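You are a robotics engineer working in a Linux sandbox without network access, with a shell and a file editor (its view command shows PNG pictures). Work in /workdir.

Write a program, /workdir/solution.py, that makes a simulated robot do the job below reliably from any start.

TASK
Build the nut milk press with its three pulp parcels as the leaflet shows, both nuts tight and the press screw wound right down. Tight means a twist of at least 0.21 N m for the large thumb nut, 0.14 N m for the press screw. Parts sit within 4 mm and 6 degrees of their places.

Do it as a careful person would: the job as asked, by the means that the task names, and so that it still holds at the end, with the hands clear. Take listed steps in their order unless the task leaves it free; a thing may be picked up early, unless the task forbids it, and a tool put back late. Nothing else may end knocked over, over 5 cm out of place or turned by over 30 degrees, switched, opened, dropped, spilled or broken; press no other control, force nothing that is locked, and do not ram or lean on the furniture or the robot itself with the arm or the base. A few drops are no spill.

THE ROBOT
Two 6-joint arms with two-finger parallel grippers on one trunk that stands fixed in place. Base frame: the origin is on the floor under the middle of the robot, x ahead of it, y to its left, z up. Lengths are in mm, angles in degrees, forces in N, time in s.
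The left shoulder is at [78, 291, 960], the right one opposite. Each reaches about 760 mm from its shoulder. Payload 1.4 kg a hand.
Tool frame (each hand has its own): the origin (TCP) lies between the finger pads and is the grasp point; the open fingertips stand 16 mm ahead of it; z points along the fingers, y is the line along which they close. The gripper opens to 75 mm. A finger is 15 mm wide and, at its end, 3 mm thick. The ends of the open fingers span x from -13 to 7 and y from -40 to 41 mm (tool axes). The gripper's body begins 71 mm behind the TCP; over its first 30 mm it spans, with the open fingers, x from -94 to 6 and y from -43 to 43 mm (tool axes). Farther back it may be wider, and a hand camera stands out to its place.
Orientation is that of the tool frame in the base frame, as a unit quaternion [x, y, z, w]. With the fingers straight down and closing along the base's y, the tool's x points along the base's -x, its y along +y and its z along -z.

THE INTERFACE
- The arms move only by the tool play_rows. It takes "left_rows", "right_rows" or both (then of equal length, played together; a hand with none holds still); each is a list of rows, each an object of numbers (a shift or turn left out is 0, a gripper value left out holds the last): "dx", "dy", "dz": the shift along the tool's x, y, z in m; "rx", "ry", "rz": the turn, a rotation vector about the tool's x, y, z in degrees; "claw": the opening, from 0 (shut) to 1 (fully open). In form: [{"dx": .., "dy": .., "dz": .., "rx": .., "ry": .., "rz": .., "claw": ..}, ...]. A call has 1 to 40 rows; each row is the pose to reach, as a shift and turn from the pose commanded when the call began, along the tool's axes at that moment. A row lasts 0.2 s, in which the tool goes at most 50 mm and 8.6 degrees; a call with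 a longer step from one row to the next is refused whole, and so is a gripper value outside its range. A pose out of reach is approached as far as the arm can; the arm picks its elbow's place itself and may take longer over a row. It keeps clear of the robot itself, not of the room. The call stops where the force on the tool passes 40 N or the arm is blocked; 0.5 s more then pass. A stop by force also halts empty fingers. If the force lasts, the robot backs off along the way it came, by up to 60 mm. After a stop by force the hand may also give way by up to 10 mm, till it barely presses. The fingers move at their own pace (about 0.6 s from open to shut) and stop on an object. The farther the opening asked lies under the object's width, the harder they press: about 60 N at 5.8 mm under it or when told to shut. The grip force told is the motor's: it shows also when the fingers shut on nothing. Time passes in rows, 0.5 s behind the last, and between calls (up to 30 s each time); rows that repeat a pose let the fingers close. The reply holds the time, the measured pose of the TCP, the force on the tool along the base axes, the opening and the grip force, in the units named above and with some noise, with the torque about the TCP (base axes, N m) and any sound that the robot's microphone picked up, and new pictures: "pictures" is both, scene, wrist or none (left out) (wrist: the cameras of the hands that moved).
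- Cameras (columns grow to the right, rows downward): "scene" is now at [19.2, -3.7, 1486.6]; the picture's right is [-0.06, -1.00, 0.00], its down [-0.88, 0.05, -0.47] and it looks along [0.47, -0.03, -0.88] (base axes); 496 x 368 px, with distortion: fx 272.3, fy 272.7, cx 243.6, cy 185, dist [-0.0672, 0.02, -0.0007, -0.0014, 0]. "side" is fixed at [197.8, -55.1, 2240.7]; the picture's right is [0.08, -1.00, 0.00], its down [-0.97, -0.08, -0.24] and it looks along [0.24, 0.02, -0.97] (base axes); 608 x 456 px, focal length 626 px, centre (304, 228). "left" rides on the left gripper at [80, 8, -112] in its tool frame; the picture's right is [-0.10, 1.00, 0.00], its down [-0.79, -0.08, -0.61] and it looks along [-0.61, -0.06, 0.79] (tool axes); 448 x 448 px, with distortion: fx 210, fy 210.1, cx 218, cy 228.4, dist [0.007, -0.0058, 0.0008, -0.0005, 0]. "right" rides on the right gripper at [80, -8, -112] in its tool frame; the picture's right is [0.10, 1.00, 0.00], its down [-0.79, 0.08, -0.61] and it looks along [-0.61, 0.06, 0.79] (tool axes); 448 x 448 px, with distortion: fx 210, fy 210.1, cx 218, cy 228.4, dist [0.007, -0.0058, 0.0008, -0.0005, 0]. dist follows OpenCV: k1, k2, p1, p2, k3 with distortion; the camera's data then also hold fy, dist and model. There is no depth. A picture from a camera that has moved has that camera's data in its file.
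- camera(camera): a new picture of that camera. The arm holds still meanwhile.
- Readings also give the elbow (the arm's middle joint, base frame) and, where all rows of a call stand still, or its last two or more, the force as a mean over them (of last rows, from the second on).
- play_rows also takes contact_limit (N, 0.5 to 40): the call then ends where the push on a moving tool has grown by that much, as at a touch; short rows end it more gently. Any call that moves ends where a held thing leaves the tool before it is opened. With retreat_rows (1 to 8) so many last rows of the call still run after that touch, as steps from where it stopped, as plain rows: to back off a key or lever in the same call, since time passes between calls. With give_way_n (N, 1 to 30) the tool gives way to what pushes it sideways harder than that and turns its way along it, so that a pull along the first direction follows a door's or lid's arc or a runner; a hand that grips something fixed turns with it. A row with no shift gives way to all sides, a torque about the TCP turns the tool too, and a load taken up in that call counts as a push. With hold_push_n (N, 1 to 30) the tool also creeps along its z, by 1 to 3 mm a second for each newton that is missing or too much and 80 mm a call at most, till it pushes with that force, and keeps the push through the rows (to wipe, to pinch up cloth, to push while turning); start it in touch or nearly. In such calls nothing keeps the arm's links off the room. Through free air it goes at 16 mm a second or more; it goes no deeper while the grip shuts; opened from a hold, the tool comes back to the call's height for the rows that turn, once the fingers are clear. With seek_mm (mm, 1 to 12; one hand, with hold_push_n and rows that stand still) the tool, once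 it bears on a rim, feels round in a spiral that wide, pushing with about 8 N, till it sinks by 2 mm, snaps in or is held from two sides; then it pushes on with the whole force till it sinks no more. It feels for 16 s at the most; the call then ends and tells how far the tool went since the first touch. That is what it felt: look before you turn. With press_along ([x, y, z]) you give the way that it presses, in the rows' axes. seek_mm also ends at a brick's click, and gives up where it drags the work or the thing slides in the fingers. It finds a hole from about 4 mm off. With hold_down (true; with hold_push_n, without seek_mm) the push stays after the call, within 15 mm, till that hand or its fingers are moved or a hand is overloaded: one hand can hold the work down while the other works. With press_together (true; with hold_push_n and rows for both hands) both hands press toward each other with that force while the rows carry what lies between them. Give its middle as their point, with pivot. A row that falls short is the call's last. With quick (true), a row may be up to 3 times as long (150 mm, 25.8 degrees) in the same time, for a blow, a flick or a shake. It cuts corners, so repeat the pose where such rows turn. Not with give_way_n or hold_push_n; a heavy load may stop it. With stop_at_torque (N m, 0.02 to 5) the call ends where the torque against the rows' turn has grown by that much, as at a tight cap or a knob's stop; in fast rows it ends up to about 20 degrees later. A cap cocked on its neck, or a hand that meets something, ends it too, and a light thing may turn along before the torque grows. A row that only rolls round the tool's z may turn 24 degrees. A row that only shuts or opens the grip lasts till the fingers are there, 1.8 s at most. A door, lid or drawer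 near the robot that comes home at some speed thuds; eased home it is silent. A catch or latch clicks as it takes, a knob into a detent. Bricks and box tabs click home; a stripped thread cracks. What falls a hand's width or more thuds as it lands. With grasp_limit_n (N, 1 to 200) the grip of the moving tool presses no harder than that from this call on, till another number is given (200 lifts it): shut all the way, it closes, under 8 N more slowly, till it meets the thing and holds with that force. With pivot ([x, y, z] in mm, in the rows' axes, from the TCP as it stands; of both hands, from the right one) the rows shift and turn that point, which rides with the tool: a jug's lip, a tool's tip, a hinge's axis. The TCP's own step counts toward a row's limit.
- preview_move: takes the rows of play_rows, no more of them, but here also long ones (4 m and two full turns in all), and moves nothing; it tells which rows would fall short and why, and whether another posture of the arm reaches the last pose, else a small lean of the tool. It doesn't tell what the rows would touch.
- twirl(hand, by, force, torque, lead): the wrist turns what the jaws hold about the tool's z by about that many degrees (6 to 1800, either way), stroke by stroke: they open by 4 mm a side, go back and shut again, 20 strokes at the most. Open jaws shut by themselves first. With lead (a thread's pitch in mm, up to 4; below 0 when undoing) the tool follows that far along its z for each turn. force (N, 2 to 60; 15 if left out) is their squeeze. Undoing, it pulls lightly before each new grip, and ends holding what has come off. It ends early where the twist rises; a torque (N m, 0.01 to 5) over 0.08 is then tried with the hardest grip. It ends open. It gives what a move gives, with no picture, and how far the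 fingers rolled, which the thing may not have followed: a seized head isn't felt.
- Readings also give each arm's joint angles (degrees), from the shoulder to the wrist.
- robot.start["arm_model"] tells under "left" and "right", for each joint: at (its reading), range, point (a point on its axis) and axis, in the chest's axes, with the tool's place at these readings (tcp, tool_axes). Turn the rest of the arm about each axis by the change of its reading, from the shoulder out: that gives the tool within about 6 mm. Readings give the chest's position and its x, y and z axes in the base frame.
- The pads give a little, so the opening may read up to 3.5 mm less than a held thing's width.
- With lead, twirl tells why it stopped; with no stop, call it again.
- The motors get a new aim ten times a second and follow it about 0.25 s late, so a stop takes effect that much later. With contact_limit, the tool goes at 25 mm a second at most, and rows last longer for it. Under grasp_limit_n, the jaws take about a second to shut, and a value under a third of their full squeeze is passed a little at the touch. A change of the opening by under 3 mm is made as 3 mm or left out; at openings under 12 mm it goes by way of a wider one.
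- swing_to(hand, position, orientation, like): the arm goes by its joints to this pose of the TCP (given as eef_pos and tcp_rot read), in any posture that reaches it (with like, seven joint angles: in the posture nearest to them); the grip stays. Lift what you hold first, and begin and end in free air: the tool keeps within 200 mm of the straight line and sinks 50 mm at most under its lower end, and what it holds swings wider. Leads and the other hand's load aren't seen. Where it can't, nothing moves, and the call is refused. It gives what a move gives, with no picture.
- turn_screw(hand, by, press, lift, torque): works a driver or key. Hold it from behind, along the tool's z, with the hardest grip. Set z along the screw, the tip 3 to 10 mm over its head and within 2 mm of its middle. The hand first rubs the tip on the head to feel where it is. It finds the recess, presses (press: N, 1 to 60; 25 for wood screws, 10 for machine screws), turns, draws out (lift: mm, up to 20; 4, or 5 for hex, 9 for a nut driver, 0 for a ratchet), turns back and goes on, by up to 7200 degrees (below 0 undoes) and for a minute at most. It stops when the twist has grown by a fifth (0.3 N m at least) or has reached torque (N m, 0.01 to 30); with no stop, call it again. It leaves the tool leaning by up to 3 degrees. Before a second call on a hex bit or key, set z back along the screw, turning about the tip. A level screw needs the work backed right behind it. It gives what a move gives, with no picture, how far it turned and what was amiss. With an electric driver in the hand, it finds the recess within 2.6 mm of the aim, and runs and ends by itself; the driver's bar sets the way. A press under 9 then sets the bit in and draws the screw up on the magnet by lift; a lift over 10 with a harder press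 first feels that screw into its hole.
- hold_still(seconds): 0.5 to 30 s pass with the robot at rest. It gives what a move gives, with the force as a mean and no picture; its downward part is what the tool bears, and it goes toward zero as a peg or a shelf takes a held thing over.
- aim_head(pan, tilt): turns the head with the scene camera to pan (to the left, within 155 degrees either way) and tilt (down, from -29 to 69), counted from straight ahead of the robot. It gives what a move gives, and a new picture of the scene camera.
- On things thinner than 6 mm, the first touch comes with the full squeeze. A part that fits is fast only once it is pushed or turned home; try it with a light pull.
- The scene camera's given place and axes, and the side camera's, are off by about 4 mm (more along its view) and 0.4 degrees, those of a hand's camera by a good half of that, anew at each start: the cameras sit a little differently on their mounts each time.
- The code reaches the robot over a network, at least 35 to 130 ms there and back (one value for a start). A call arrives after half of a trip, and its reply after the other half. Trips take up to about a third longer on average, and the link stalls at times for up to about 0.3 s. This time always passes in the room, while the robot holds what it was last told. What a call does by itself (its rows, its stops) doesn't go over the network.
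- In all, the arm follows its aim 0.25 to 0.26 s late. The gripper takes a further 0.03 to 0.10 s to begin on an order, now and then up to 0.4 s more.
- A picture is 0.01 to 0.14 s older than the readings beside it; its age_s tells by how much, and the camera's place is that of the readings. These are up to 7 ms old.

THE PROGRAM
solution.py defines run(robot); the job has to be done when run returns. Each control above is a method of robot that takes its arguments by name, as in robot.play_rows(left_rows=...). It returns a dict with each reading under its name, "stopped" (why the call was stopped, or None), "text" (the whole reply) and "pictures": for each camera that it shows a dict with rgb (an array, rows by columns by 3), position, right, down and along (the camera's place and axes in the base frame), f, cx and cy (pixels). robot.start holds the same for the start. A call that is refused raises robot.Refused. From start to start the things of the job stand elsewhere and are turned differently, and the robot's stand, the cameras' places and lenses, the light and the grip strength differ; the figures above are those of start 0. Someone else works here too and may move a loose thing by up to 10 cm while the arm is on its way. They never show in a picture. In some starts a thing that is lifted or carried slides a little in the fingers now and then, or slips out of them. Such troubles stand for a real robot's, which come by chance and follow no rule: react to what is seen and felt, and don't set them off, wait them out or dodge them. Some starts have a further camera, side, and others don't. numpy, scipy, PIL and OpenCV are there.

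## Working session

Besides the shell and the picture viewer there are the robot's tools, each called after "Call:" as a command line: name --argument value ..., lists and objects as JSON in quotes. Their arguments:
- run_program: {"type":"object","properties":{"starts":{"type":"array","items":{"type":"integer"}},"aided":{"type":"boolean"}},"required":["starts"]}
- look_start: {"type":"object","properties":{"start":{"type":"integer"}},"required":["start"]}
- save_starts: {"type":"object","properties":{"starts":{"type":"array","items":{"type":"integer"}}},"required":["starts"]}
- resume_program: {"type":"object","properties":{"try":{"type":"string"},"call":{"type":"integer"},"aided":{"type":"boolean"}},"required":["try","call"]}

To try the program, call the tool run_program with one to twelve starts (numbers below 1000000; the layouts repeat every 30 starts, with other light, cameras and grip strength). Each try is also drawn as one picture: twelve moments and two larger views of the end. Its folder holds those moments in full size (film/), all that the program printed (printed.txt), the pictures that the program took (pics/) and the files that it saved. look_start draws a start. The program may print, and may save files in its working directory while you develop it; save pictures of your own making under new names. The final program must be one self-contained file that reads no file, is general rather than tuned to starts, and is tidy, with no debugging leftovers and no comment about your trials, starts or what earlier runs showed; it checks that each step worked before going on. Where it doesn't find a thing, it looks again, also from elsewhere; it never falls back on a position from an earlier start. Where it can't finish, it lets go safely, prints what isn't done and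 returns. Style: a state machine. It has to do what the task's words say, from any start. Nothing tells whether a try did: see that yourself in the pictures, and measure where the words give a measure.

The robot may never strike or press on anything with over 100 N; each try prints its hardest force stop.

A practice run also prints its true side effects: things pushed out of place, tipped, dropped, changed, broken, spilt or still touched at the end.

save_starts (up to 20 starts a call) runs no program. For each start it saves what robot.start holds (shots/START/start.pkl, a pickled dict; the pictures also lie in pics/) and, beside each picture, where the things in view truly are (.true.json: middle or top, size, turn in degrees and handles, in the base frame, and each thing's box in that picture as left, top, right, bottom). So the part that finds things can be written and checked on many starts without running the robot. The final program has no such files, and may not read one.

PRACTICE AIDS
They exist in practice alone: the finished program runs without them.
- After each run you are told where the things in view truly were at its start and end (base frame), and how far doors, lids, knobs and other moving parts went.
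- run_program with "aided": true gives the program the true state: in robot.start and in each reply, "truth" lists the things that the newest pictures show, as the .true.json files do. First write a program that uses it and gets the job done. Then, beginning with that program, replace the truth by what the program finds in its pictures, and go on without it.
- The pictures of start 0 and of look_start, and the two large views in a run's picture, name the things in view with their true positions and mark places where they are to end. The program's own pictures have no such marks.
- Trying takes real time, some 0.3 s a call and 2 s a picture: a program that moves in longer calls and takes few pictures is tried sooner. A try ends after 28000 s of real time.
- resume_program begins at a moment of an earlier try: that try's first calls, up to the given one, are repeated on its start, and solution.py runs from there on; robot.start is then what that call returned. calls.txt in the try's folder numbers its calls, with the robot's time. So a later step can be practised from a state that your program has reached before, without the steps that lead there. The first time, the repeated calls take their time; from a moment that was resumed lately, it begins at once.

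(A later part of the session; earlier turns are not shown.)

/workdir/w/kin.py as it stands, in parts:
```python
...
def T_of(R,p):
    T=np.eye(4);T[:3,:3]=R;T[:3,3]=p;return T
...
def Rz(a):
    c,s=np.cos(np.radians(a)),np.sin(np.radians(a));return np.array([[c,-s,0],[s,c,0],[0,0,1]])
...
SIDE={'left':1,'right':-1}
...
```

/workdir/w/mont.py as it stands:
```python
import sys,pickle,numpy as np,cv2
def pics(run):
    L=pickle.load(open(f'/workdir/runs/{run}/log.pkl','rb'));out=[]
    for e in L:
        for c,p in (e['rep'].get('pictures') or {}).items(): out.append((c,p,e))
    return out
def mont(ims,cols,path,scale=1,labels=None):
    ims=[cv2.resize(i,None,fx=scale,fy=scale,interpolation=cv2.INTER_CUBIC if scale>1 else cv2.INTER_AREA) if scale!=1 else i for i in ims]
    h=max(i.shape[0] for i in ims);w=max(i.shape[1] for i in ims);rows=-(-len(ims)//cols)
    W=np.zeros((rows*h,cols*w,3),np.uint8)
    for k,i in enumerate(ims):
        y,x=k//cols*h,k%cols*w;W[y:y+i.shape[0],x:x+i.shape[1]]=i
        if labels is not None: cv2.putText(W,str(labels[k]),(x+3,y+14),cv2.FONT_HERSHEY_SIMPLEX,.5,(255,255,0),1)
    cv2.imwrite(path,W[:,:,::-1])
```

View /workdir/w/a.png

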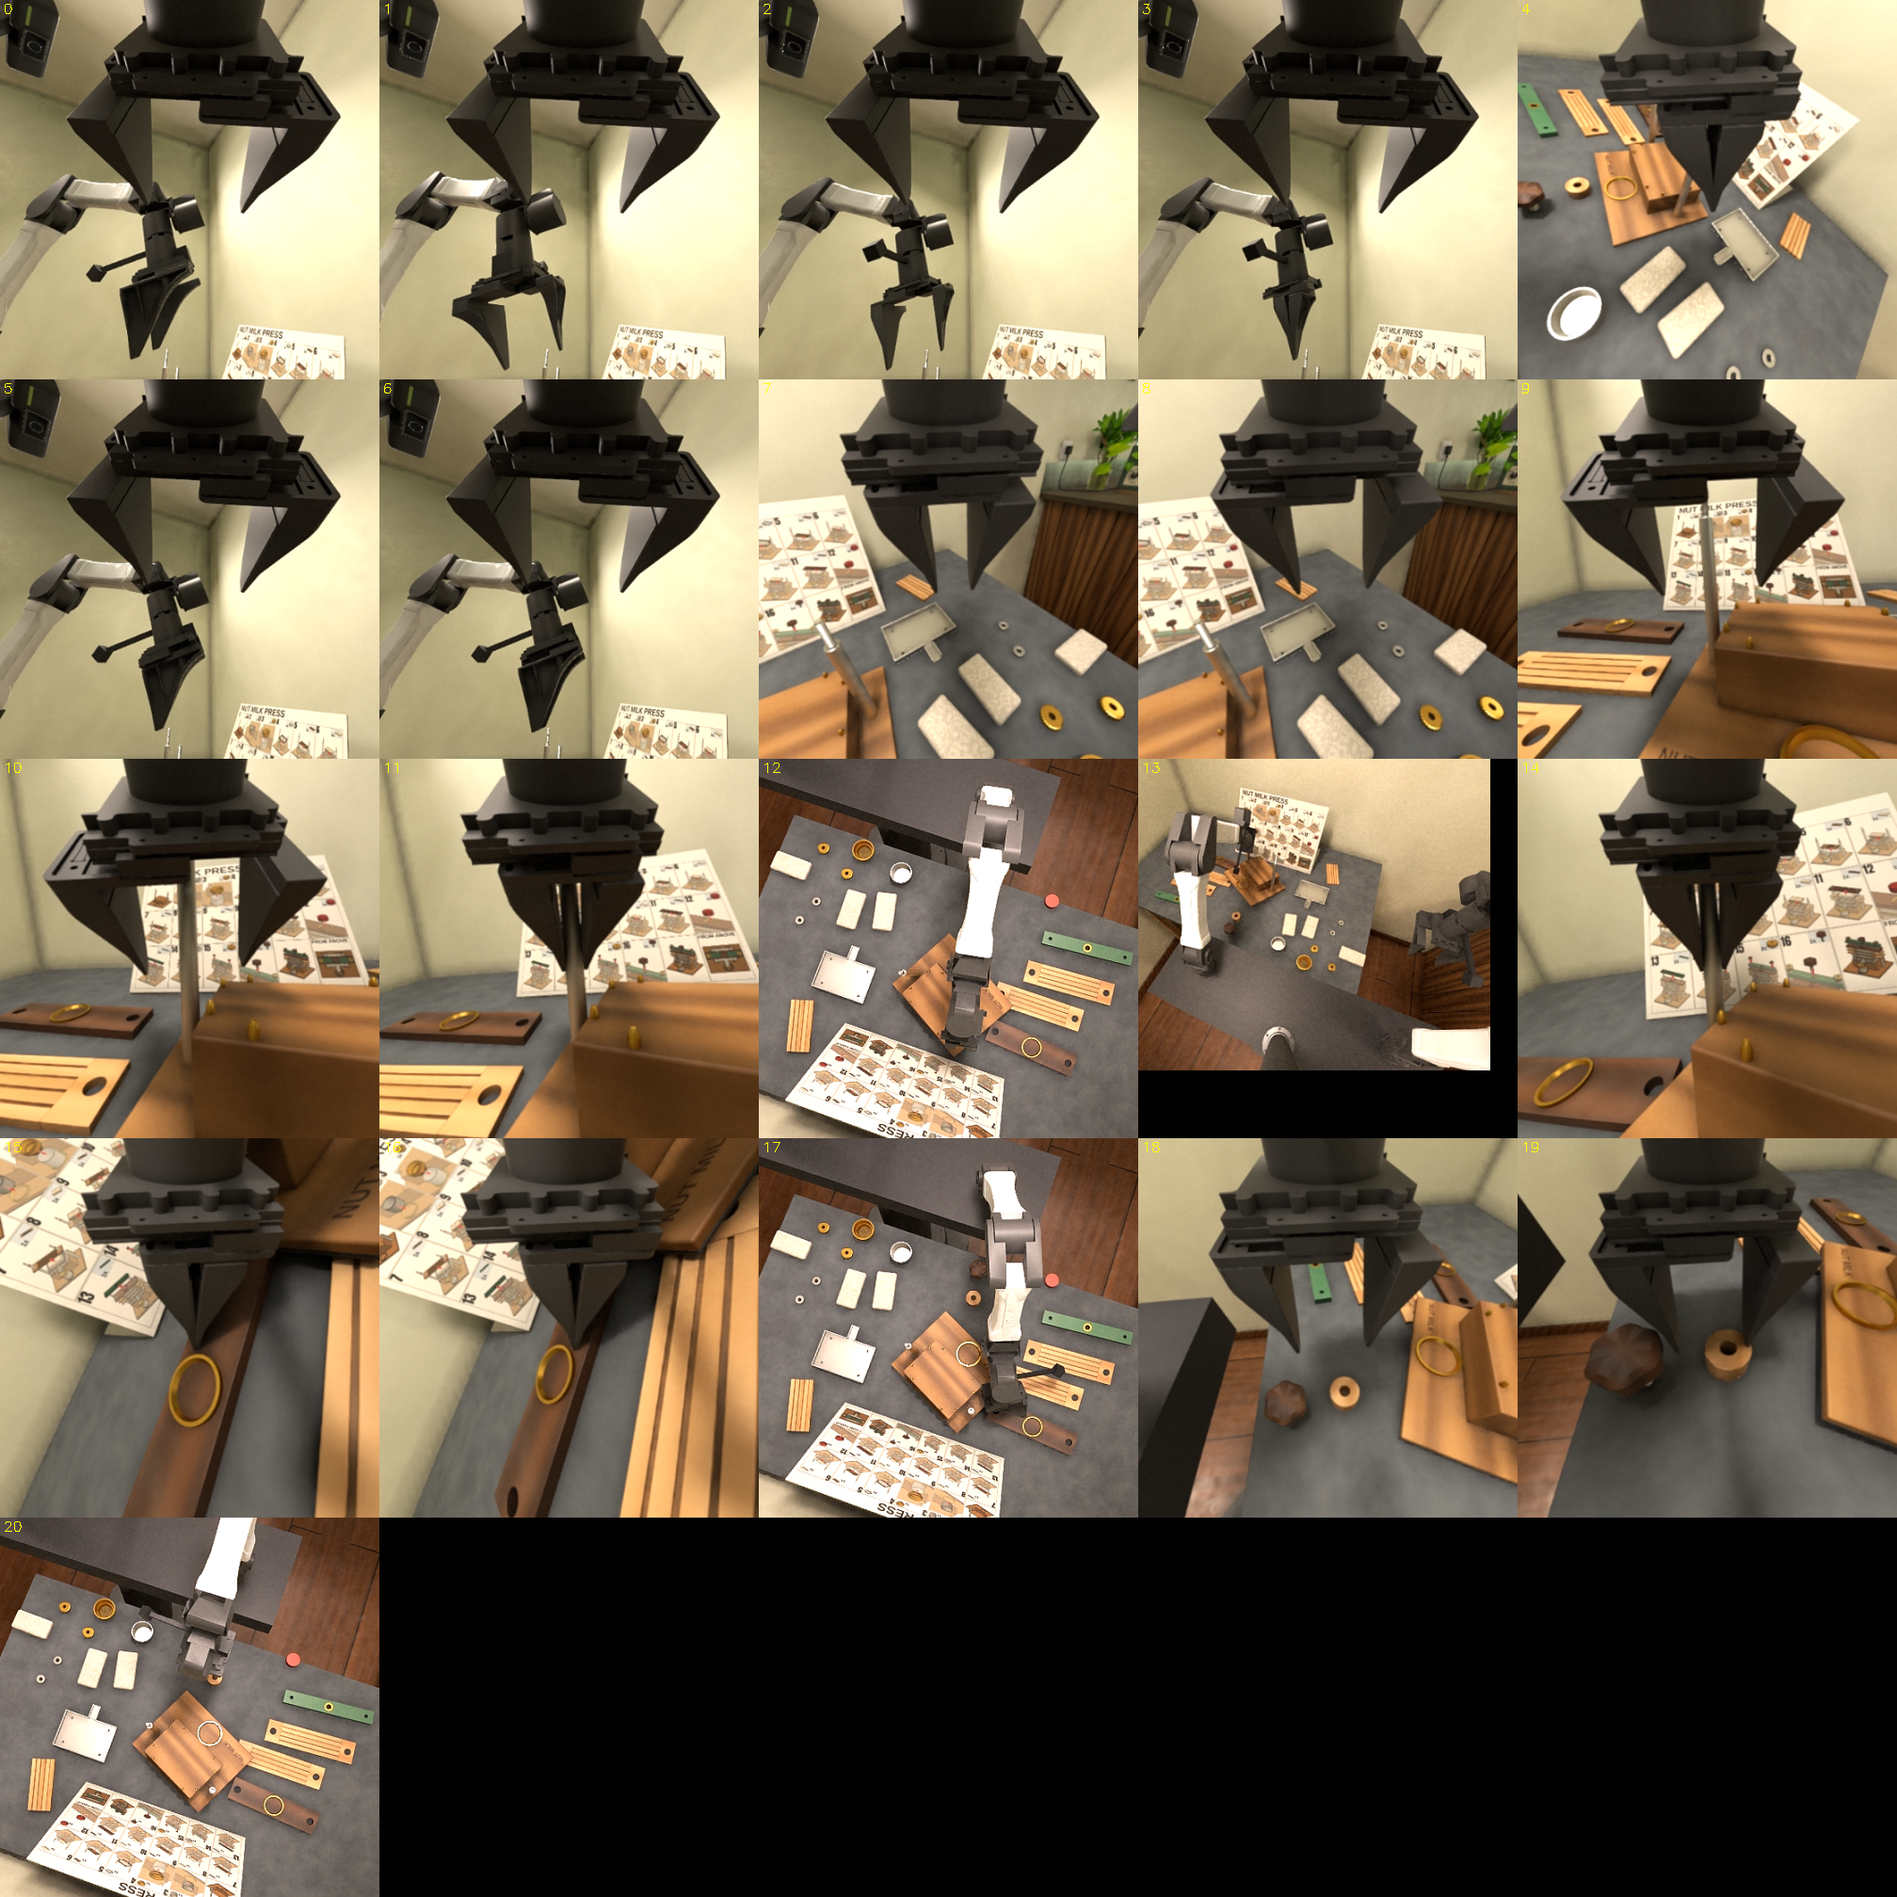

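```bash
cd /workdir/w; cat > vis0.py <<'E'
import numpy as np, cv2
from kin import *
class Shape:
    def __init__(s): s.P=[];s.T=[];s.boxes=[];s.tubes=[];s.sides=[]
    def line(s,a,b,step=5.,n=None):
        a,b=np.array(a,float),np.array(b,float);L=np.linalg.norm(b-a);n=n or max(2,int(round(L/step)))
        for t in (np.arange(n)+.5)/n: s.P.append(a+(b-a)*t);s.T.append((b-a)/L)
        return s
    def circle(s,x,y,z,r,n=24):
        for a in np.arange(n)*2*np.pi/n:
            s.P.append([x+r*np.cos(a),y+r*np.sin(a),z]);s.T.append([-np.sin(a),np.cos(a),0])
        return s
    def poly(s,pts,z,ns):
        for a,b,n in zip(pts,pts[1:]+pts[:1],ns):
            if n: s.line([*a,z],[*b,z],n=n)
        return s
    def box(s,x,y,w,d,z0,z1,nw,nd,nz=0,foot=True):
        c=[(x-w/2,y-d/2),(x+w/2,y-d/2),(x+w/2,y+d/2),(x-w/2,y+d/2)]
        s.poly(c,z1,[nw,nd]*2)
        if foot: s.poly(c,z0,[nw,nd]*2)
        if nz:
            for p in c: s.line([*p,z0],[*p,z1],n=nz)
        s.boxes.append([x-w/2,y-d/2,z0,x+w/2,y+d/2,z1]);return s
    def tube(s,x,y,ri,ro,z0,z1,n=24,nz=0,foot=True,top=True):
        if top: s.circle(x,y,z1,ro,n)
        if ri and top: s.circle(x,y,z1,ri,n)
        if foot: s.circle(x,y,z0,ro,n)
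        s.tubes.append([x,y,ri,ro,z0,z1])
        for t in (np.arange(nz)+.5)/nz if nz else []: s.sides.append([x,y,z0+(z1-z0)*t,ro])
        return s
    def done(s):
        s.P=np.array(s.P,float).reshape(-1,3);s.T=np.array(s.T,float).reshape(-1,3);s.sides=np.array(s.sides,float).reshape(-1,4);return s
    def points(s,eye):
        if not len(s.sides): return s.P,s.T
        c,r=s.sides[:,:3],s.sides[:,3];v=eye[:2]-c[:,:2];d=np.linalg.norm(v,axis=1);v=v/d[:,None]
        co=np.minimum(r/d,1);si=np.sqrt(1-co*co);out=[]
        for sg in (1,-1):
            p=c.copy();p[:,:2]+=r[:,None]*(v*co[:,None]+sg*si[:,None]*v[:,::-1]*[-1,1]);out.append(p)
        return np.vstack([s.P]+out),np.vstack([s.T,np.tile([0,0,1.],(2*len(c),1))])
    def hides(s,eye,P,e=.25):
        D=P-eye;D=np.where(np.abs(D)<1e-9,1e-9,D);hid=np.zeros(len(P),bool)
        for b in s.boxes:
            t0=(np.array(b[:3])+e-eye)/D;t1=(np.array(b[3:])-e-eye)/D
            hid|=np.maximum(np.minimum(t0,t1).max(1),0)<np.minimum(np.maximum(t0,t1).min(1),1)
        for x,y,ri,ro,z0,z1 in s.tubes:
            t0=(z0+e-eye[2])/D[:,2];t1=(z1-e-eye[2])/D[:,2]
            lo=np.maximum(np.minimum(t0,t1),0);hi=np.minimum(np.maximum(t0,t1),1)
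            o=eye[:2]-[x,y];a=(D[:,:2]**2).sum(1);b=D[:,:2]@o;c=o@o
            f=lambda t:a*t*t+2*b*t+c
            hid|=(lo<hi)&(f(np.clip(-b/a,lo,hi))<(ro-e)**2)&(np.maximum(f(lo),f(hi))>(ri+e if ri else 0)**2)
        return hid
def inv(T):
    return T_of(T[:3,:3].T,-T[:3,:3].T@T[:3,3])
def xf(T,P): return P@T[:3,:3].T+T[:3,3]
def twist(v): return T_of(Rot.from_rotvec(v[3:]).as_matrix(),v[:3])
def flat(x,y,yaw,z=740.): return T_of(Rz(yaw),[x,y,z])
class View:
    def __init__(s,p,hand=None,opening=75):
        s.rgb=p['rgb'];s.f=np.array([p['f'],p.get('fy',p['f'])]);s.c=np.array([p['cx'],p['cy']]);s.dist=np.array(p.get('dist',[0]*5),float)
        R=np.array([p['right'],p['down'],p['along']]).T;U,_,V=np.linalg.svd(R);s.T=T_of(U@V,p['position']);s.T0=s.T.copy()
        s.img=cv2.GaussianBlur(np.sqrt(s.rgb.astype(np.float32)+4),(0,0),.7)
        s.free=np.ones(s.rgb.shape[:2],np.uint8);s.free[:2]=s.free[-2:]=0;s.free[:,:2]=s.free[:,-2:]=0
        if hand:
            s.free[hand_mask(s,hand,opening)>0]=0
    def px(s,C):
        z=np.maximum(C[:,2],1.);x,y=C[:,0]/z,C[:,1]/z;r=np.minimum(x*x+y*y,3);k1,k2,p1,p2,k3=s.dist;k=1+r*(k1+r*k2)
        return np.stack([x*k+2*p1*x*y+p2*(r+2*x*x),y*k+p1*(r+2*y*y)+2*p2*x*y],1)*s.f+s.c+PIX
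    def inside(s,uv):
        h,w=s.free.shape;i=np.clip(np.round(uv),0,[w-1,h-1]).astype(int);return s.free[i[:,1],i[:,0]]>0
    def search(s,uv,n,R):
        d=np.arange(-R-1,R+1.01,.5);t=n[:,::-1]*[-1,1];prof=0
        for k in (-1,0,1):
            m=(uv[:,None]+d[None,:,None]*n[:,None]+k*t[:,None]).astype(np.float32)
            prof=prof+cv2.remap(s.img,m[...,0],m[...,1],cv2.INTER_LINEAR,borderMode=cv2.BORDER_REPLICATE)
        g=np.linalg.norm(prof[:,2:]-prof[:,:-2],axis=2)/3
        m=uv[:,None]+d[None,2:-2,None]*n[:,None];okk=s.inside(m.reshape(-1,2)).reshape(len(uv),-1)
        a,b,c=g[:,:-2],g[:,1:-1],g[:,2:];pk=(b>a)&(b>=c)&okk
        pos=d[2:-2]+.25*np.clip((a-c)/np.minimum(a+c-2*b,-1e-6),-1,1)
        return pos,np.where(pk,b*b/(b*b+.3**2),0)
PIX=0.
CAM={h:T_of(np.array([[-.0995*g,.995,0],[-.789,-.0789*g,-.609],[-.606,-.0606*g,.793]]).T,[80,8*g,-112]) for h,g in SIDE.items()}
def hand_mask(v,h,opening):
    m=np.zeros(v.rgb.shape[:2],np.uint8);I=inv(CAM[h]);o=opening/2
    parts=[[[x,y,z] for x in (-94,8) for y in (-45,45) for z in (-70,-103)],[[x,y,z] for x in (-80,-5) for y in (-36,36) for z in (-100,-170)]]
    for g in (1,-1):
        parts.append([[x,g*y,z] for x,y,z in [(8,o-1,18),(8,o+4,18),(-10,o-1,18),(8,o+24,-62),(8,o-1,-62),(8,o+24,-75),(-90,o-1,-62),(-90,o+24,-62)]])
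    for p in parts:
        cv2.fillConvexPoly(m,cv2.convexHull(v.px(xf(I,np.array(p,float))).astype(np.int32)),1)
    return cv2.dilate(m,np.ones((7,7)))
def sample(v,things,which=None):
    "visible edge points of things [(shape,T)]"
    out=[]
    for k,(sh,T) in enumerate(things):
        if which is not None and k not in which: continue
        eye=xf(inv(T),v.T[:3,3]);P,D=sh.points(eye);W=xf(T,P);C=xf(inv(v.T),W);uv=v.px(C)
        okk=(C[:,2]>20)&v.inside(uv)
        if not okk.any(): continue
        for s2,T2 in things:
            i=np.nonzero(okk)[0];I=inv(T2);okk[i[s2.hides(xf(I,v.T[:3,3]),xf(I,W[i]))]]=False
        t=v.px(xf(inv(v.T),W+.5*D@T[:3,:3].T))-uv;L=np.linalg.norm(t,axis=1);okk&=L>.1*v.f[0]/np.maximum(C[:,2],1)
        i=np.nonzero(okk)[0]
        if len(i): out.append((k,i,W[i],uv[i],(t[i]/L[i,None])[:,::-1]*[-1,1]))
    return out
def assign(pos,sc,sig,at=0):
    w=sc*np.exp(-.5*((pos-at)/sig)**2);S=w.sum(1)
    return (w*pos).sum(1)/(S+1e-9),S/(S+.15)
def fit_cam(v,things,wide=True):
    if wide:
        S=sample(v,things)
        if not S: return 0,0
        W=np.vstack([s[2] for s in S]);uv=np.vstack([s[3] for s in S]);n=np.vstack([s[4] for s in S])
        R=34;pos,sc=v.search(uv,n,R);L=cv2.GaussianBlur(sc.astype(np.float32),(25,1),3.5);L=np.minimum(L*8,1);C=xf(inv(v.T),W)
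        J=np.stack([((v.px(xf(inv(twist(np.eye(6)[j]*1e-3)),C))-uv)*n).sum(1)/1e-3 for j in (3,4,5)],1)
        g=np.radians(np.arange(-7,7.1,.7));G=np.array(np.meshgrid(g,g,g[::2])).reshape(3,-1).T
        idx=np.clip(np.round((G@J.T+R)*2),0,L.shape[1]-1).astype(int)
        best=G[L[np.arange(len(uv)),idx].sum(1).argmax()];v.T=v.T@twist(np.r_[0,0,0,best])
    for sig in (4,4,3,3,2,2,1.4,1,.8,.8):
        S=sample(v,things)
        if not S: return 0,0
        W=np.vstack([s[2] for s in S]);uv=np.vstack([s[3] for s in S]);n=np.vstack([s[4] for s in S])
        pos,sc=v.search(uv,n,int(2.5*sig)+1);r,w=assign(pos,sc,sig);C=xf(inv(v.T),W)
        J=np.stack([((v.px(xf(inv(twist(np.eye(6)[j]*1e-3)),C))-uv)*n).sum(1)/1e-3 for j in range(6)],1)
        H=J.T@(J*w[:,None])+np.diag([.02]*3+[100]*3);v.T=v.T@twist(np.linalg.solve(H,J.T@(w*r)))
    return w.mean(),len(w)
def draw(v,things,z=2,gain=1.3):
    im=cv2.resize(np.clip(v.rgb*gain,0,255).astype(np.uint8),None,fx=z,fy=z,interpolation=cv2.INTER_CUBIC)
    e=cv2.resize(v.free,None,fx=z,fy=z,interpolation=0);im[(cv2.dilate(e,np.ones((2,2)))>e)]=(0,0,255)
    for k,i,W,uv,n in sample(v,things):
        for p in uv: cv2.circle(im,tuple(np.round(((p+.5)*z-.5)*16).astype(int)),12,(0,255,255),-1,cv2.LINE_AA,4)
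    return im
E
cat > shapes0.py <<'E'
from vis0 import *
G=dict(pl=12,pw=154,pd=106,py=35,ph=62,px=97,pr=7,sh=177,sr=4,ry=-55,ro=31.5,ri=28.7,rh=16,pinx=49,piny=48.5,pinx2=72.5,piny2=28,
  hx=97,hr=8.5,hr2=8.5,bt=12,bro=22,bri=19.5,gh=5,gro=10,gri=5.5,gt=14,pand=92,panw=2.5,spw=20,sph=11,cupi=25,sv1=23.5,svz=12,svi=25,svi2=21,coli=4.5,nuti=4.5,nutr=15,nutz=4,hor=16,hoi=6,hoh=22,kr=23,kz=35,kh=52)
def shapes(g):
    class A: pass
    a=A();a.__dict__.update(g);S={}
    b=Shape().box(0,0,240,195,0,a.pl,30,24).box(0,a.py,a.pw,a.pd,a.pl,a.ph,20,14,6).tube(0,a.ry,a.ri,a.ro,a.pl,a.rh,28,foot=False)
    for x in (-a.px,a.px): b.tube(x,a.py,0,a.pr,a.pl,a.sh,8,16,foot=False).tube(x,a.py,0,a.sr,a.sh,210,4,6,foot=False,top=False)
    S['press base']=b
    r=Shape().box(0,0,226,56,0,8,28,8)
    for x in (-a.hx,a.hx): r.circle(x,0,8,a.hr,14)
    S['long press rack']=r
    r=Shape().box(0,0,226,56,0,a.bt,28,8).tube(0,0,a.bri,a.bro,a.bt,16,20,foot=False)
    for x in (-a.hx,a.hx): r.circle(x,0,a.bt,a.hr2,14)
    S['pressing board']=r
    r=Shape().box(0,0,232,34,0,a.gt,28,6).circle(0,0,a.gt,a.gro,14).circle(0,0,a.gt,a.gri,10)
    for x in (-a.hx,a.hx): r.circle(x,0,a.gt,a.gh,10)
    S['green cross bar']=r
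    S['short drain rack']=Shape().box(0,0,128,56,0,10,16,8)
    S['pulp parcel']=Shape().box(0,0,100,52,1.5,14.5,12,6)
    S['red thrust block']=Shape().tube(0,0,0,18,0,16,24,3)
    S['catch cup']=Shape().tube(0,0,a.cupi,27.5,0,36,28,5)
    S['brass sieve']=Shape().tube(0,0,a.svi,28.5,a.svz,24,28,2).tube(0,0,a.svi2,a.sv1,0,a.svz,24,2,top=False).circle(0,0,a.svz,a.svi2,24)
    S['steel collar']=Shape().tube(0,0,a.coli,11,0,8,16,2)
    S['large thumb nut']=Shape().tube(0,0,a.nuti,a.nutr,a.nutz,15,20,2)
    S['holder']=Shape().tube(0,0,a.hoi,a.hor,0,a.hoh,20,3)
    p=Shape();y1=66;y0=66-a.pand;w=a.panw;s=a.spw/2
    for k in (0,w):
        p.poly([(s,y0+k),(70-k,y0+k),(70-k,y1-k),(-70+k,y1-k),(-70+k,y0+k),(-s,y0+k)],17,[7,12,18,12,7,0])
        for x in (s-k,k-s): p.line([x,y0,a.sph],[x,-66,a.sph],n=6)
    p.poly([(s,y0),(70,y0),(70,y1),(-70,y1),(-70,y0),(-s,y0),(-s,-66),(s,-66)],0,[7,12,18,12,7,5,3,5])
    p.boxes+=[[-70,y0,0,70,y1,3],[-70,y0,0,-70+w,y1,17],[70-w,y0,0,70,y1,17],[-70,y1-w,0,70,y1,17],[-70,y0,0,-s,y0+w,17],[s,y0,0,70,y0+w,17],[-s,-66,0,s,y0,3],[-s,-66,0,-s+w,y0,a.sph],[s-w,-66,0,s,y0,a.sph]]
    S['drip pan']=p
    return {k:v.done() for k,v in S.items()}
import json,glob
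def truth(s):
    th={}
    for f in glob.glob(f'/workdir/shots/{s%30}/pics/*.true.json'):
        for t in json.load(open(f))['things']: th[(t['name'],tuple(t['centre']))]=t
    return [(t['name'],t['centre'][0],t['centre'][1],t['yaw']) for t in th.values()]
E
cat > t1.py <<'E'
from shapes0 import *
from mont import *
S=shapes(G);P=pics('005_start62');th=[(S[n],flat(x,y,a)) for n,x,y,a in truth(2)]
c,p,e=P[0];T=T_of(Rot.from_quat(pickle.load(open('../runs/005_start62/log.pkl','rb'))[3]['rep']['left_tcp_rot']).as_matrix(),[0,0,0]);print(T[:3,:3].T@View(p).T[:3,:3],CAM['left'])
ims=[]
for i,(c,p,e) in enumerate(P):
    v=View(p,c);t=time.time();q=fit_cam(v,th);E=inv(CAM[c]);D=inv(v.T0@E)@v.T@E
    print(i,c,np.round(q,2),(v.T@E)[:3,3]-(v.T0@E)[:3,3],Rot.from_matrix(D[:3,:3]).as_rotvec(degrees=True),round(time.time()-t,2))
    if i in (0,3,9,31,33,40): ims.append(draw(v,th)[::-1,::-1])
mont(ims,3,'a.png',0.75)
E
python3 t1.py
```

```text
[[-0.1  -0.79 -0.61]
 [ 1.   -0.08 -0.06]
 [ 0.   -0.61  0.79]] [[  -0.1    -0.79   -0.61   80.  ]
 [   0.99   -0.08   -0.06    8.  ]
 [   0.     -0.61    0.79 -112.  ]
 [   0.      0.      0.      1.  ]]
0 left [  0.69 949.  ] [ 3.33 -2.61  2.74] [ 0.04 -0.37  0.12] 0.54
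1 left [  0.68 924.  ] [5.1  1.97 2.49] [-0.11 -0.11 -0.33] 0.38
2 left [   0.73 1085.  ] [3.66 1.39 2.14] [ 0.14 -0.44 -0.28] 0.43
3 left [  0.74 942.  ] [2.68 4.78 0.45] [ 0.52 -0.11  0.04] 0.42
4 left [  0.68 857.  ] [ 4.53 -1.22  1.08] [ 0.08 -0.24 -0.15] 0.5
5 left [  0.74 879.  ] [-1.34 -2.92  0.58] [-0.53 -0.04 -0.14] 0.51
6 left [  0.69 920.  ] [ 4.47 -3.75  1.82] [-0.13 -0.16  0.09] 0.47
7 left [  0.73 810.  ] [ 5.42 -0.35  1.64] [-0.17 -0.41 -0.14] 0.24
8 left [  0.71 819.  ] [ 0.99 -3.45  2.92] [-0.31  0.32 -0.24] 0.31
9 left [  0.7 956. ] [ 4.68  3.85 -0.7 ] [ 0.38 -0.37  0.22] 0.51
10 left [  0.7 834. ] [ 3.81  4.21 -0.52] [ 0.5  -0.1  -0.48] 0.36
11 left [  0.64 740.  ] [ 7.35 -1.82  2.03] [ 0.31  0.24 -0.04] 0.27
12 left [  0.7 793. ] [ 3.2  -3.21  1.26] [-0.35 -0.28 -0.35] 0.26
13 left [  0.7 964. ] [ 4.05 -0.11  0.85] [-0.39 -0.41 -0.19] 0.33
14 left [  0.73 795.  ] [ 7.37 -3.54  0.61] [ 0.77  0.11 -0.11] 0.36
15 left [   0.73 1103.  ] [ 1.96 -1.28  0.51] [ 0.04 -0.21 -0.4 ] 0.51
16 left [   0.73 1096.  ] [ 1.39 -1.97  0.48] [-0.08 -0.16 -0.37] 0.55
17 left [   0.73 1084.  ] [ 1.66 -1.79  0.34] [-0.09 -0.21 -0.38] 0.51
18 left [   0.74 1194.  ] [3.11 0.34 1.74] [ 0.17 -0.63 -0.38] 0.49
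19 left [  0.68 654.  ] [ 1.03 -7.02  1.17] [-0.42  0.41  0.03] 0.33
20 left [  0.65 537.  ] [ 0.71 -5.67 -1.17] [-0.35  0.65 -0.23] 0.28
21 left [   0.75 1097.  ] [ 0.31 -1.77  0.87] [-0.39 -0.58 -0.28] 0.51
22 left [  0.73 747.  ] [3.76 2.57 0.83] [ 0.1  -0.32 -0.38] 0.31
23 left [   0.72 1045.  ] [ 3.03 -0.35  1.3 ] [ 0.06 -0.57 -0.38] 0.45
24 left [  0.67 615.  ] [ 5.28 -0.34  3.78] [ 0.35 -0.35 -0.14] 0.24
25 left [  0.69 208.  ] [ 5.99  2.52 -0.01] [ 1.    0.02 -0.68] 0.16
26 left [  0.78 506.  ] [ 3.58 -1.66 -3.62] [ 0.   -1.24 -0.28] 0.33
27 left [  0.76 486.  ] [ 3.5  -2.33 -2.18] [-0.24 -0.72 -0.22] 0.3
28 left [  0.68 496.  ] [ 0.69 -5.08 -5.15] [-1.67  0.39 -0.58] 0.33
29 left [  0.7 712. ] [-1.32 -0.96  0.6 ] [-0.85  0.89 -0.01] 0.28
30 left [  0.75 438.  ] [1.76 4.66 1.34] [ 1.3  -1.15 -0.49] 0.16
31 left [  0.78 430.  ] [ 3.11 -1.09 -2.95] [ 0.52 -0.55 -0.28] 0.21
32 left [  0.64 477.  ] [ 2.81 -5.3  -0.05] [-0.03 -0.99  0.02] 0.29
33 left [  0.59 472.  ] [ 4.24 -1.81  1.74] [-0.01 -0.96 -0.49] 0.25
34 left [  0.79 596.  ] [ 5.21  3.29 -4.45] [ 0.9 -1.1 -0.3] 0.22
35 left [  0.78 562.  ] [ 3.24  1.14 -2.75] [ 0.86 -0.42 -0.28] 0.51
36 left [  0.78 474.  ] [ 3.73 -0.28 -1.88] [ 0.65 -0.57 -0.33] 0.27
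37 left [  0.8 463. ] [ 3.59  0.19 -2.43] [ 0.63 -0.63 -0.37] 0.18
38 left [  0.77 725.  ] [ 2.9  -2.85 -0.6 ] [-0.42 -0.78 -0.28] 0.38
39 left [  0.78 775.  ] [ 2.29  3.12 -1.36] [ 0.54 -0.69 -0.32] 0.26
40 right [  0.61 495.  ] [  1.99  -5.22 -11.69] [ 2.4   3.43 -1.08] 0.21
41 right [  0.62 334.  ] [  4.14  -6.09 -10.47] [ 2.38  4.03 -3.42] 0.17
42 right [  0.69 412.  ] [  7.07 -10.97  -5.36] [ 3.82  3.19 -0.74] 0.36
43 right [  0.75 971.  ] [  8.01 -12.8   -9.8 ] [ 0.82  3.64 -1.76] 0.6
44 right [  0.66 640.  ] [ 3.66 -8.14 -3.3 ] [ 0.69  3.13 -1.1 ] 0.48
45 right [  0.68 830.  ] [ 3.24 -9.07 -8.25] [ 0.58  3.79 -1.69] 0.54
46 right [  0.6 686. ] [-0.54 -6.8  -2.9 ] [1.45 2.71 0.69] 0.28
47 right [  0.69 782.  ] [ 0.74 -7.13 -8.04] [ 0.64  3.65 -1.61] 0.48
48 right [  0.64 508.  ] [ 0.77 -4.79  1.33] [ 0.72  3.09 -0.91] 0.27
49 right [  0.78 148.  ] [  5.55  -3.67 -13.99] [-0.45  3.35 -1.46] 0.1
50 right [  0.77 809.  ] [  8.36  -9.79 -21.96] [ 0.21  4.32 -2.83] 0.29
```

View /workdir/w/a.png

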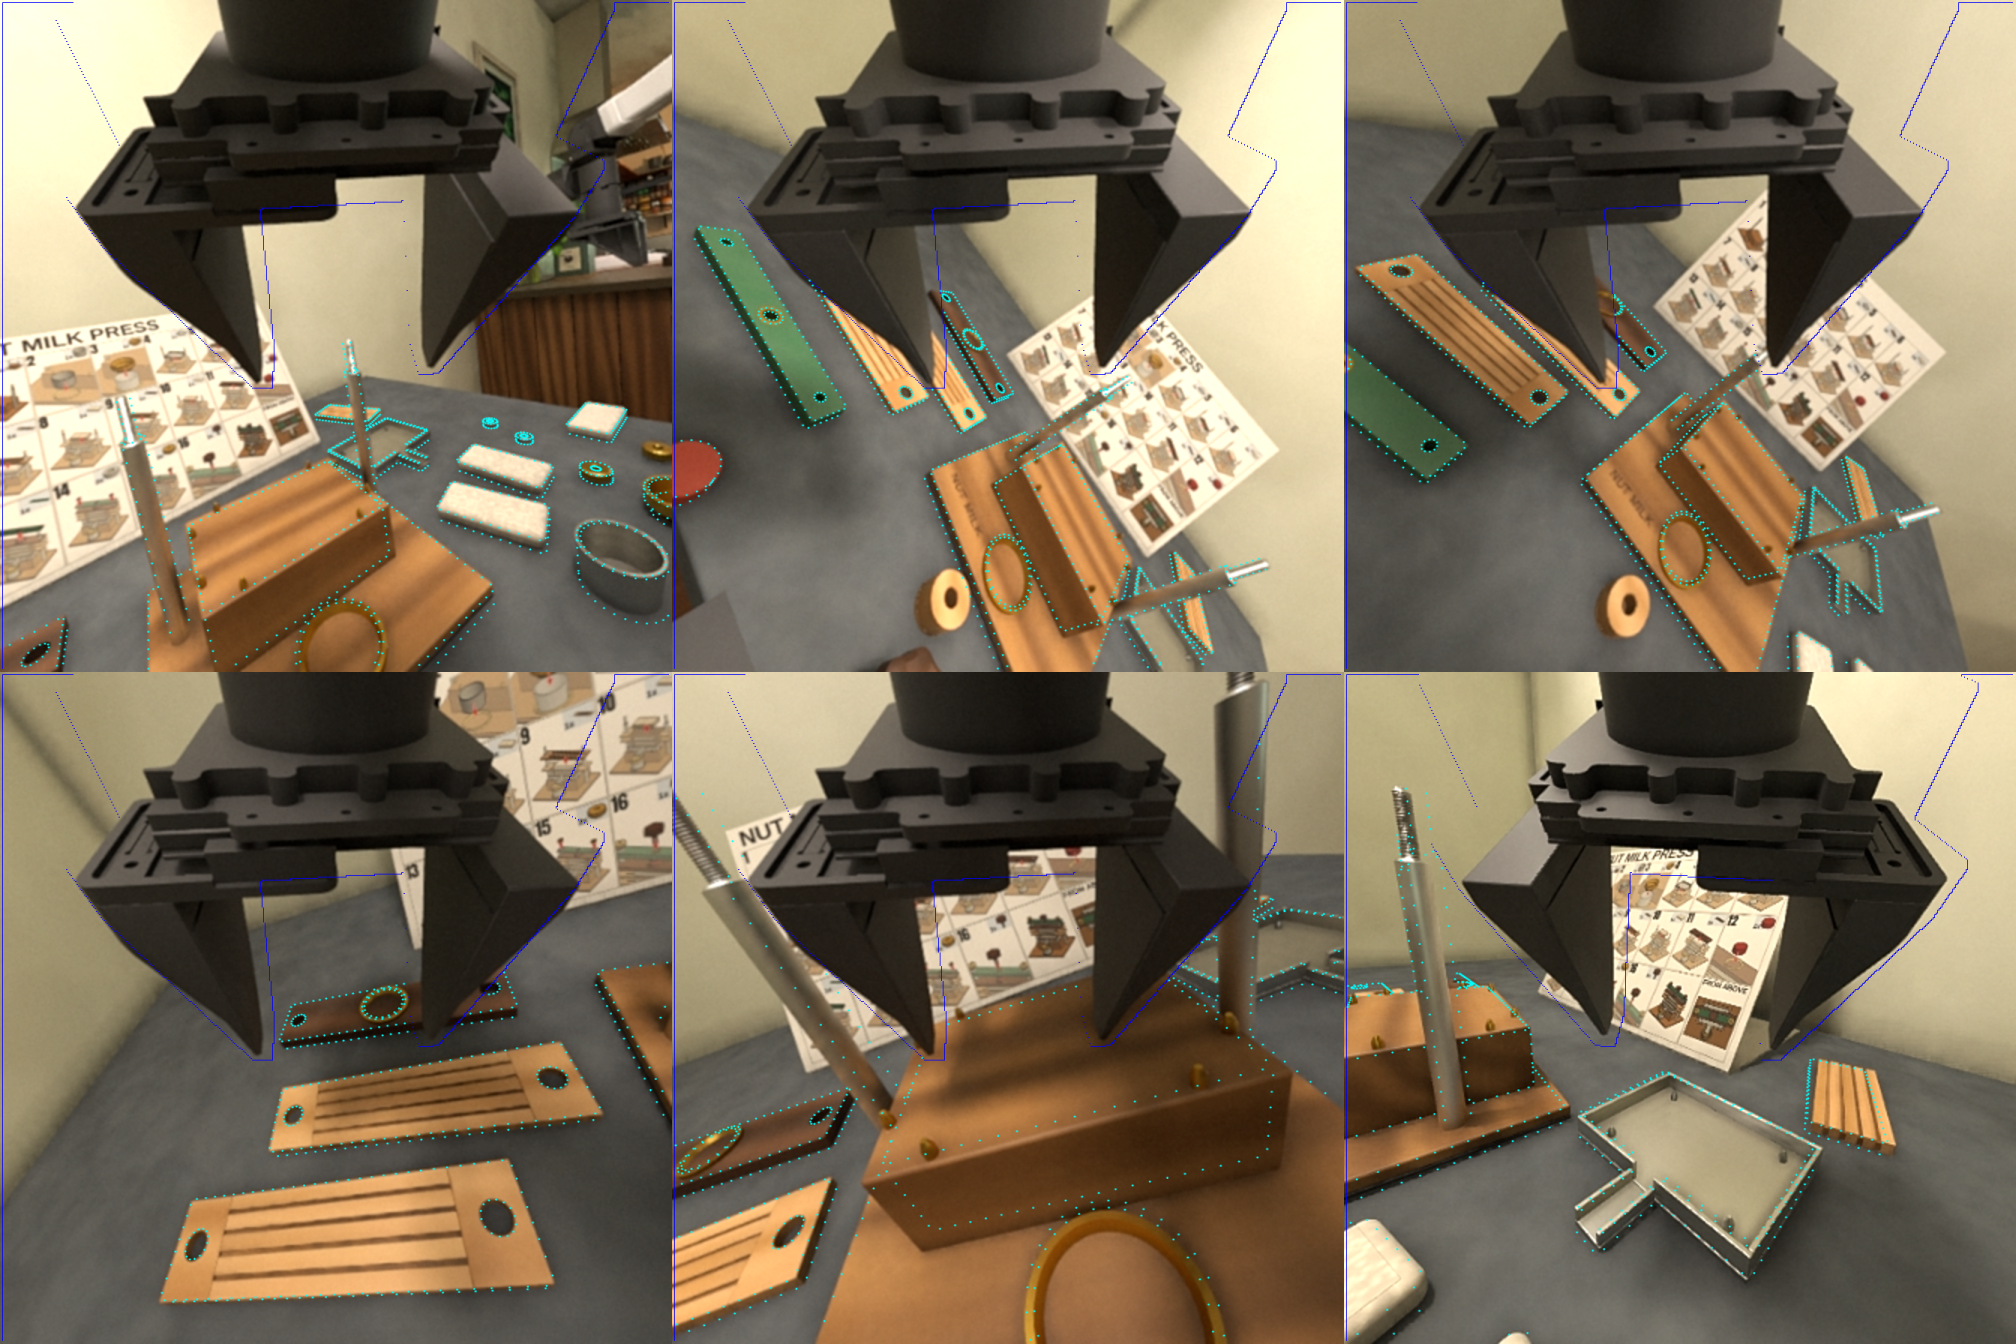

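```bash
cd /workdir/w; cat > ba.py <<'E'
from shapes0 import *
from mont import *
import scipy.sparse as sp, scipy.sparse.linalg as spl
def ba(views,objs,g,keys,shapes,sigs=(4,3,3,2,2,1.4,1.4,1,1,.8,.8),fixed=0):
    nv,no,nk=len(views),len(objs),len(keys)
    for sig in sigs:
        S=shapes(g);Sk=[shapes({**g,k:g[k]+.01}) for k in keys]
        dep={n:[j for j in range(nk) if not (np.array_equal(Sk[j][n].P,S[n].P) and np.array_equal(Sk[j][n].sides,S[n].sides))] for n in S}
        th=[(S[n],T) for n,T in objs];N=6*nv+3*no+nk;H=np.zeros((N,N));B=np.zeros(N);tw=[]
        for vi,v in enumerate(views):
            I=inv(v.T)
            for k,i,W,uv,n in sample(v,th):
                name,T=objs[k];pos,sc=v.search(uv,n,int(2.5*sig)+1);r,w=assign(pos,sc,sig);C=xf(I,W);tw.append(w)
                w=w*np.clip(np.median(C[:,2])/200,.7,5)**-2
                f=lambda C:((v.px(C)-uv)*n).sum(1)
                cols=[f(xf(inv(twist(np.eye(6)[j]*1e-3)),C))/1e-3 for j in range(6)];idx=list(range(6*vi,6*vi+6))
                L=xf(inv(T),W)
                cols+=[f(xf(I@T@twist(np.eye(6)[j]*1e-3),L))/1e-3 for j in (0,1,5)];idx+=list(range(6*nv+3*k,6*nv+3*k+3))
                eye=xf(inv(T),v.T[:3,3])
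                for j in dep[name]:
                    cols.append(f(xf(I@T,Sk[j][name].points(eye)[0][i]))/.01);idx.append(6*nv+3*no+j)
                J=np.stack(cols,1);H[np.ix_(idx,idx)]+=J.T@(J*w[:,None]);B[idx]+=J.T@(w*r)
        reg=np.r_[np.tile([.02]*3+[100]*3,nv),np.tile([.1,.1,1000],no),[.3]*nk];reg[6*nv+3*fixed:6*nv+3*fixed+3]=1e9
        x=np.linalg.solve(H+np.diag(reg),B)
        for vi,v in enumerate(views): v.T=v.T@twist(x[6*vi:6*vi+6])
        for k in range(no): d=x[6*nv+3*k:6*nv+3*k+3];objs[k][1]=objs[k][1]@twist(np.r_[d[:2],0,0,0,d[2]])
        for j,k in enumerate(keys): g[k]+=x[6*nv+3*no+j]
        print(sig,np.concatenate(tw).mean().round(3))
    print({k:round(float(g[k]),2) for k in keys})
if __name__=='__main__':
    g=dict(G,pw=162,pd=112,ph=63,py=35,px=98,hx=98,ry=-58,bt=12);S=shapes(g)
    objs=[[n,flat(x,y,a)] for n,x,y,a in truth(2)];objs.sort(key=lambda o:o[0]!='press base');objs.append(['holder',flat(299,340,0)])
    views=[]
    for run in ('005_start62','005_start32'):
        for c,p,e in pics(run):
            v=View(p,c);v.h=c;v.e=e;q=fit_cam(v,[(S[n],T) for n,T in objs[:-1]]);views.append(v)
    keys=[k for k in g if not k.startswith(('pin','k'))]
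    ba(views,objs,g,keys,shapes,sigs=(4,4,3,3,3,2,2,2,1.4,1.4,1,1,.8,.8))
    pickle.dump((views,objs,g),open('ba.pkl','wb'))
    S=shapes(g);th=[(S[n],T) for n,T in objs]
    mont([draw(views[i],th)[::-1,::-1] for i in (0,27,45,31,33,40)],3,'a.png',0.75)
E
time python3 ba.py
```

```text
4 0.903
4 0.906
3 0.89
3 0.891
3 0.892
2 0.867
2 0.868
2 0.868
1.4 0.841
1.4 0.842
1 0.807
1 0.809
0.8 0.781
0.8 0.782
{'pl': 13.5, 'pw': 157.65, 'pd': 112.57, 'py': 27.85, 'ph': 67.2, 'px': 97.48, 'pr': 7.37, 'sh': 177.38, 'sr': 1.59, 'ry': -59.45, 'ro': 30.03, 'ri': 29.98, 'rh': 17.17, 'hx': 97.1, 'hr': 8.05, 'hr2': 7.67, 'bt': 10.82, 'bro': 23.59, 'bri': 23.51, 'gh': 4.11, 'gro': 5.94, 'gri': 5.95, 'gt': 14.03, 'pand': 95.69, 'panw': -0.03, 'spw': 19.23, 'sph': 10.12, 'cupi': 26.86, 'sv1': 21.46, 'svz': 12.09, 'svi': 25.22, 'svi2': 21.57, 'coli': 4.24, 'nuti': 4.39, 'nutr': 14.46, 'nutz': 5.72, 'hor': 12.85, 'hoi': 0.0, 'hoh': 23.89}
real	1m38.997s
user	1m47.465s
sys	0m2.225s
```

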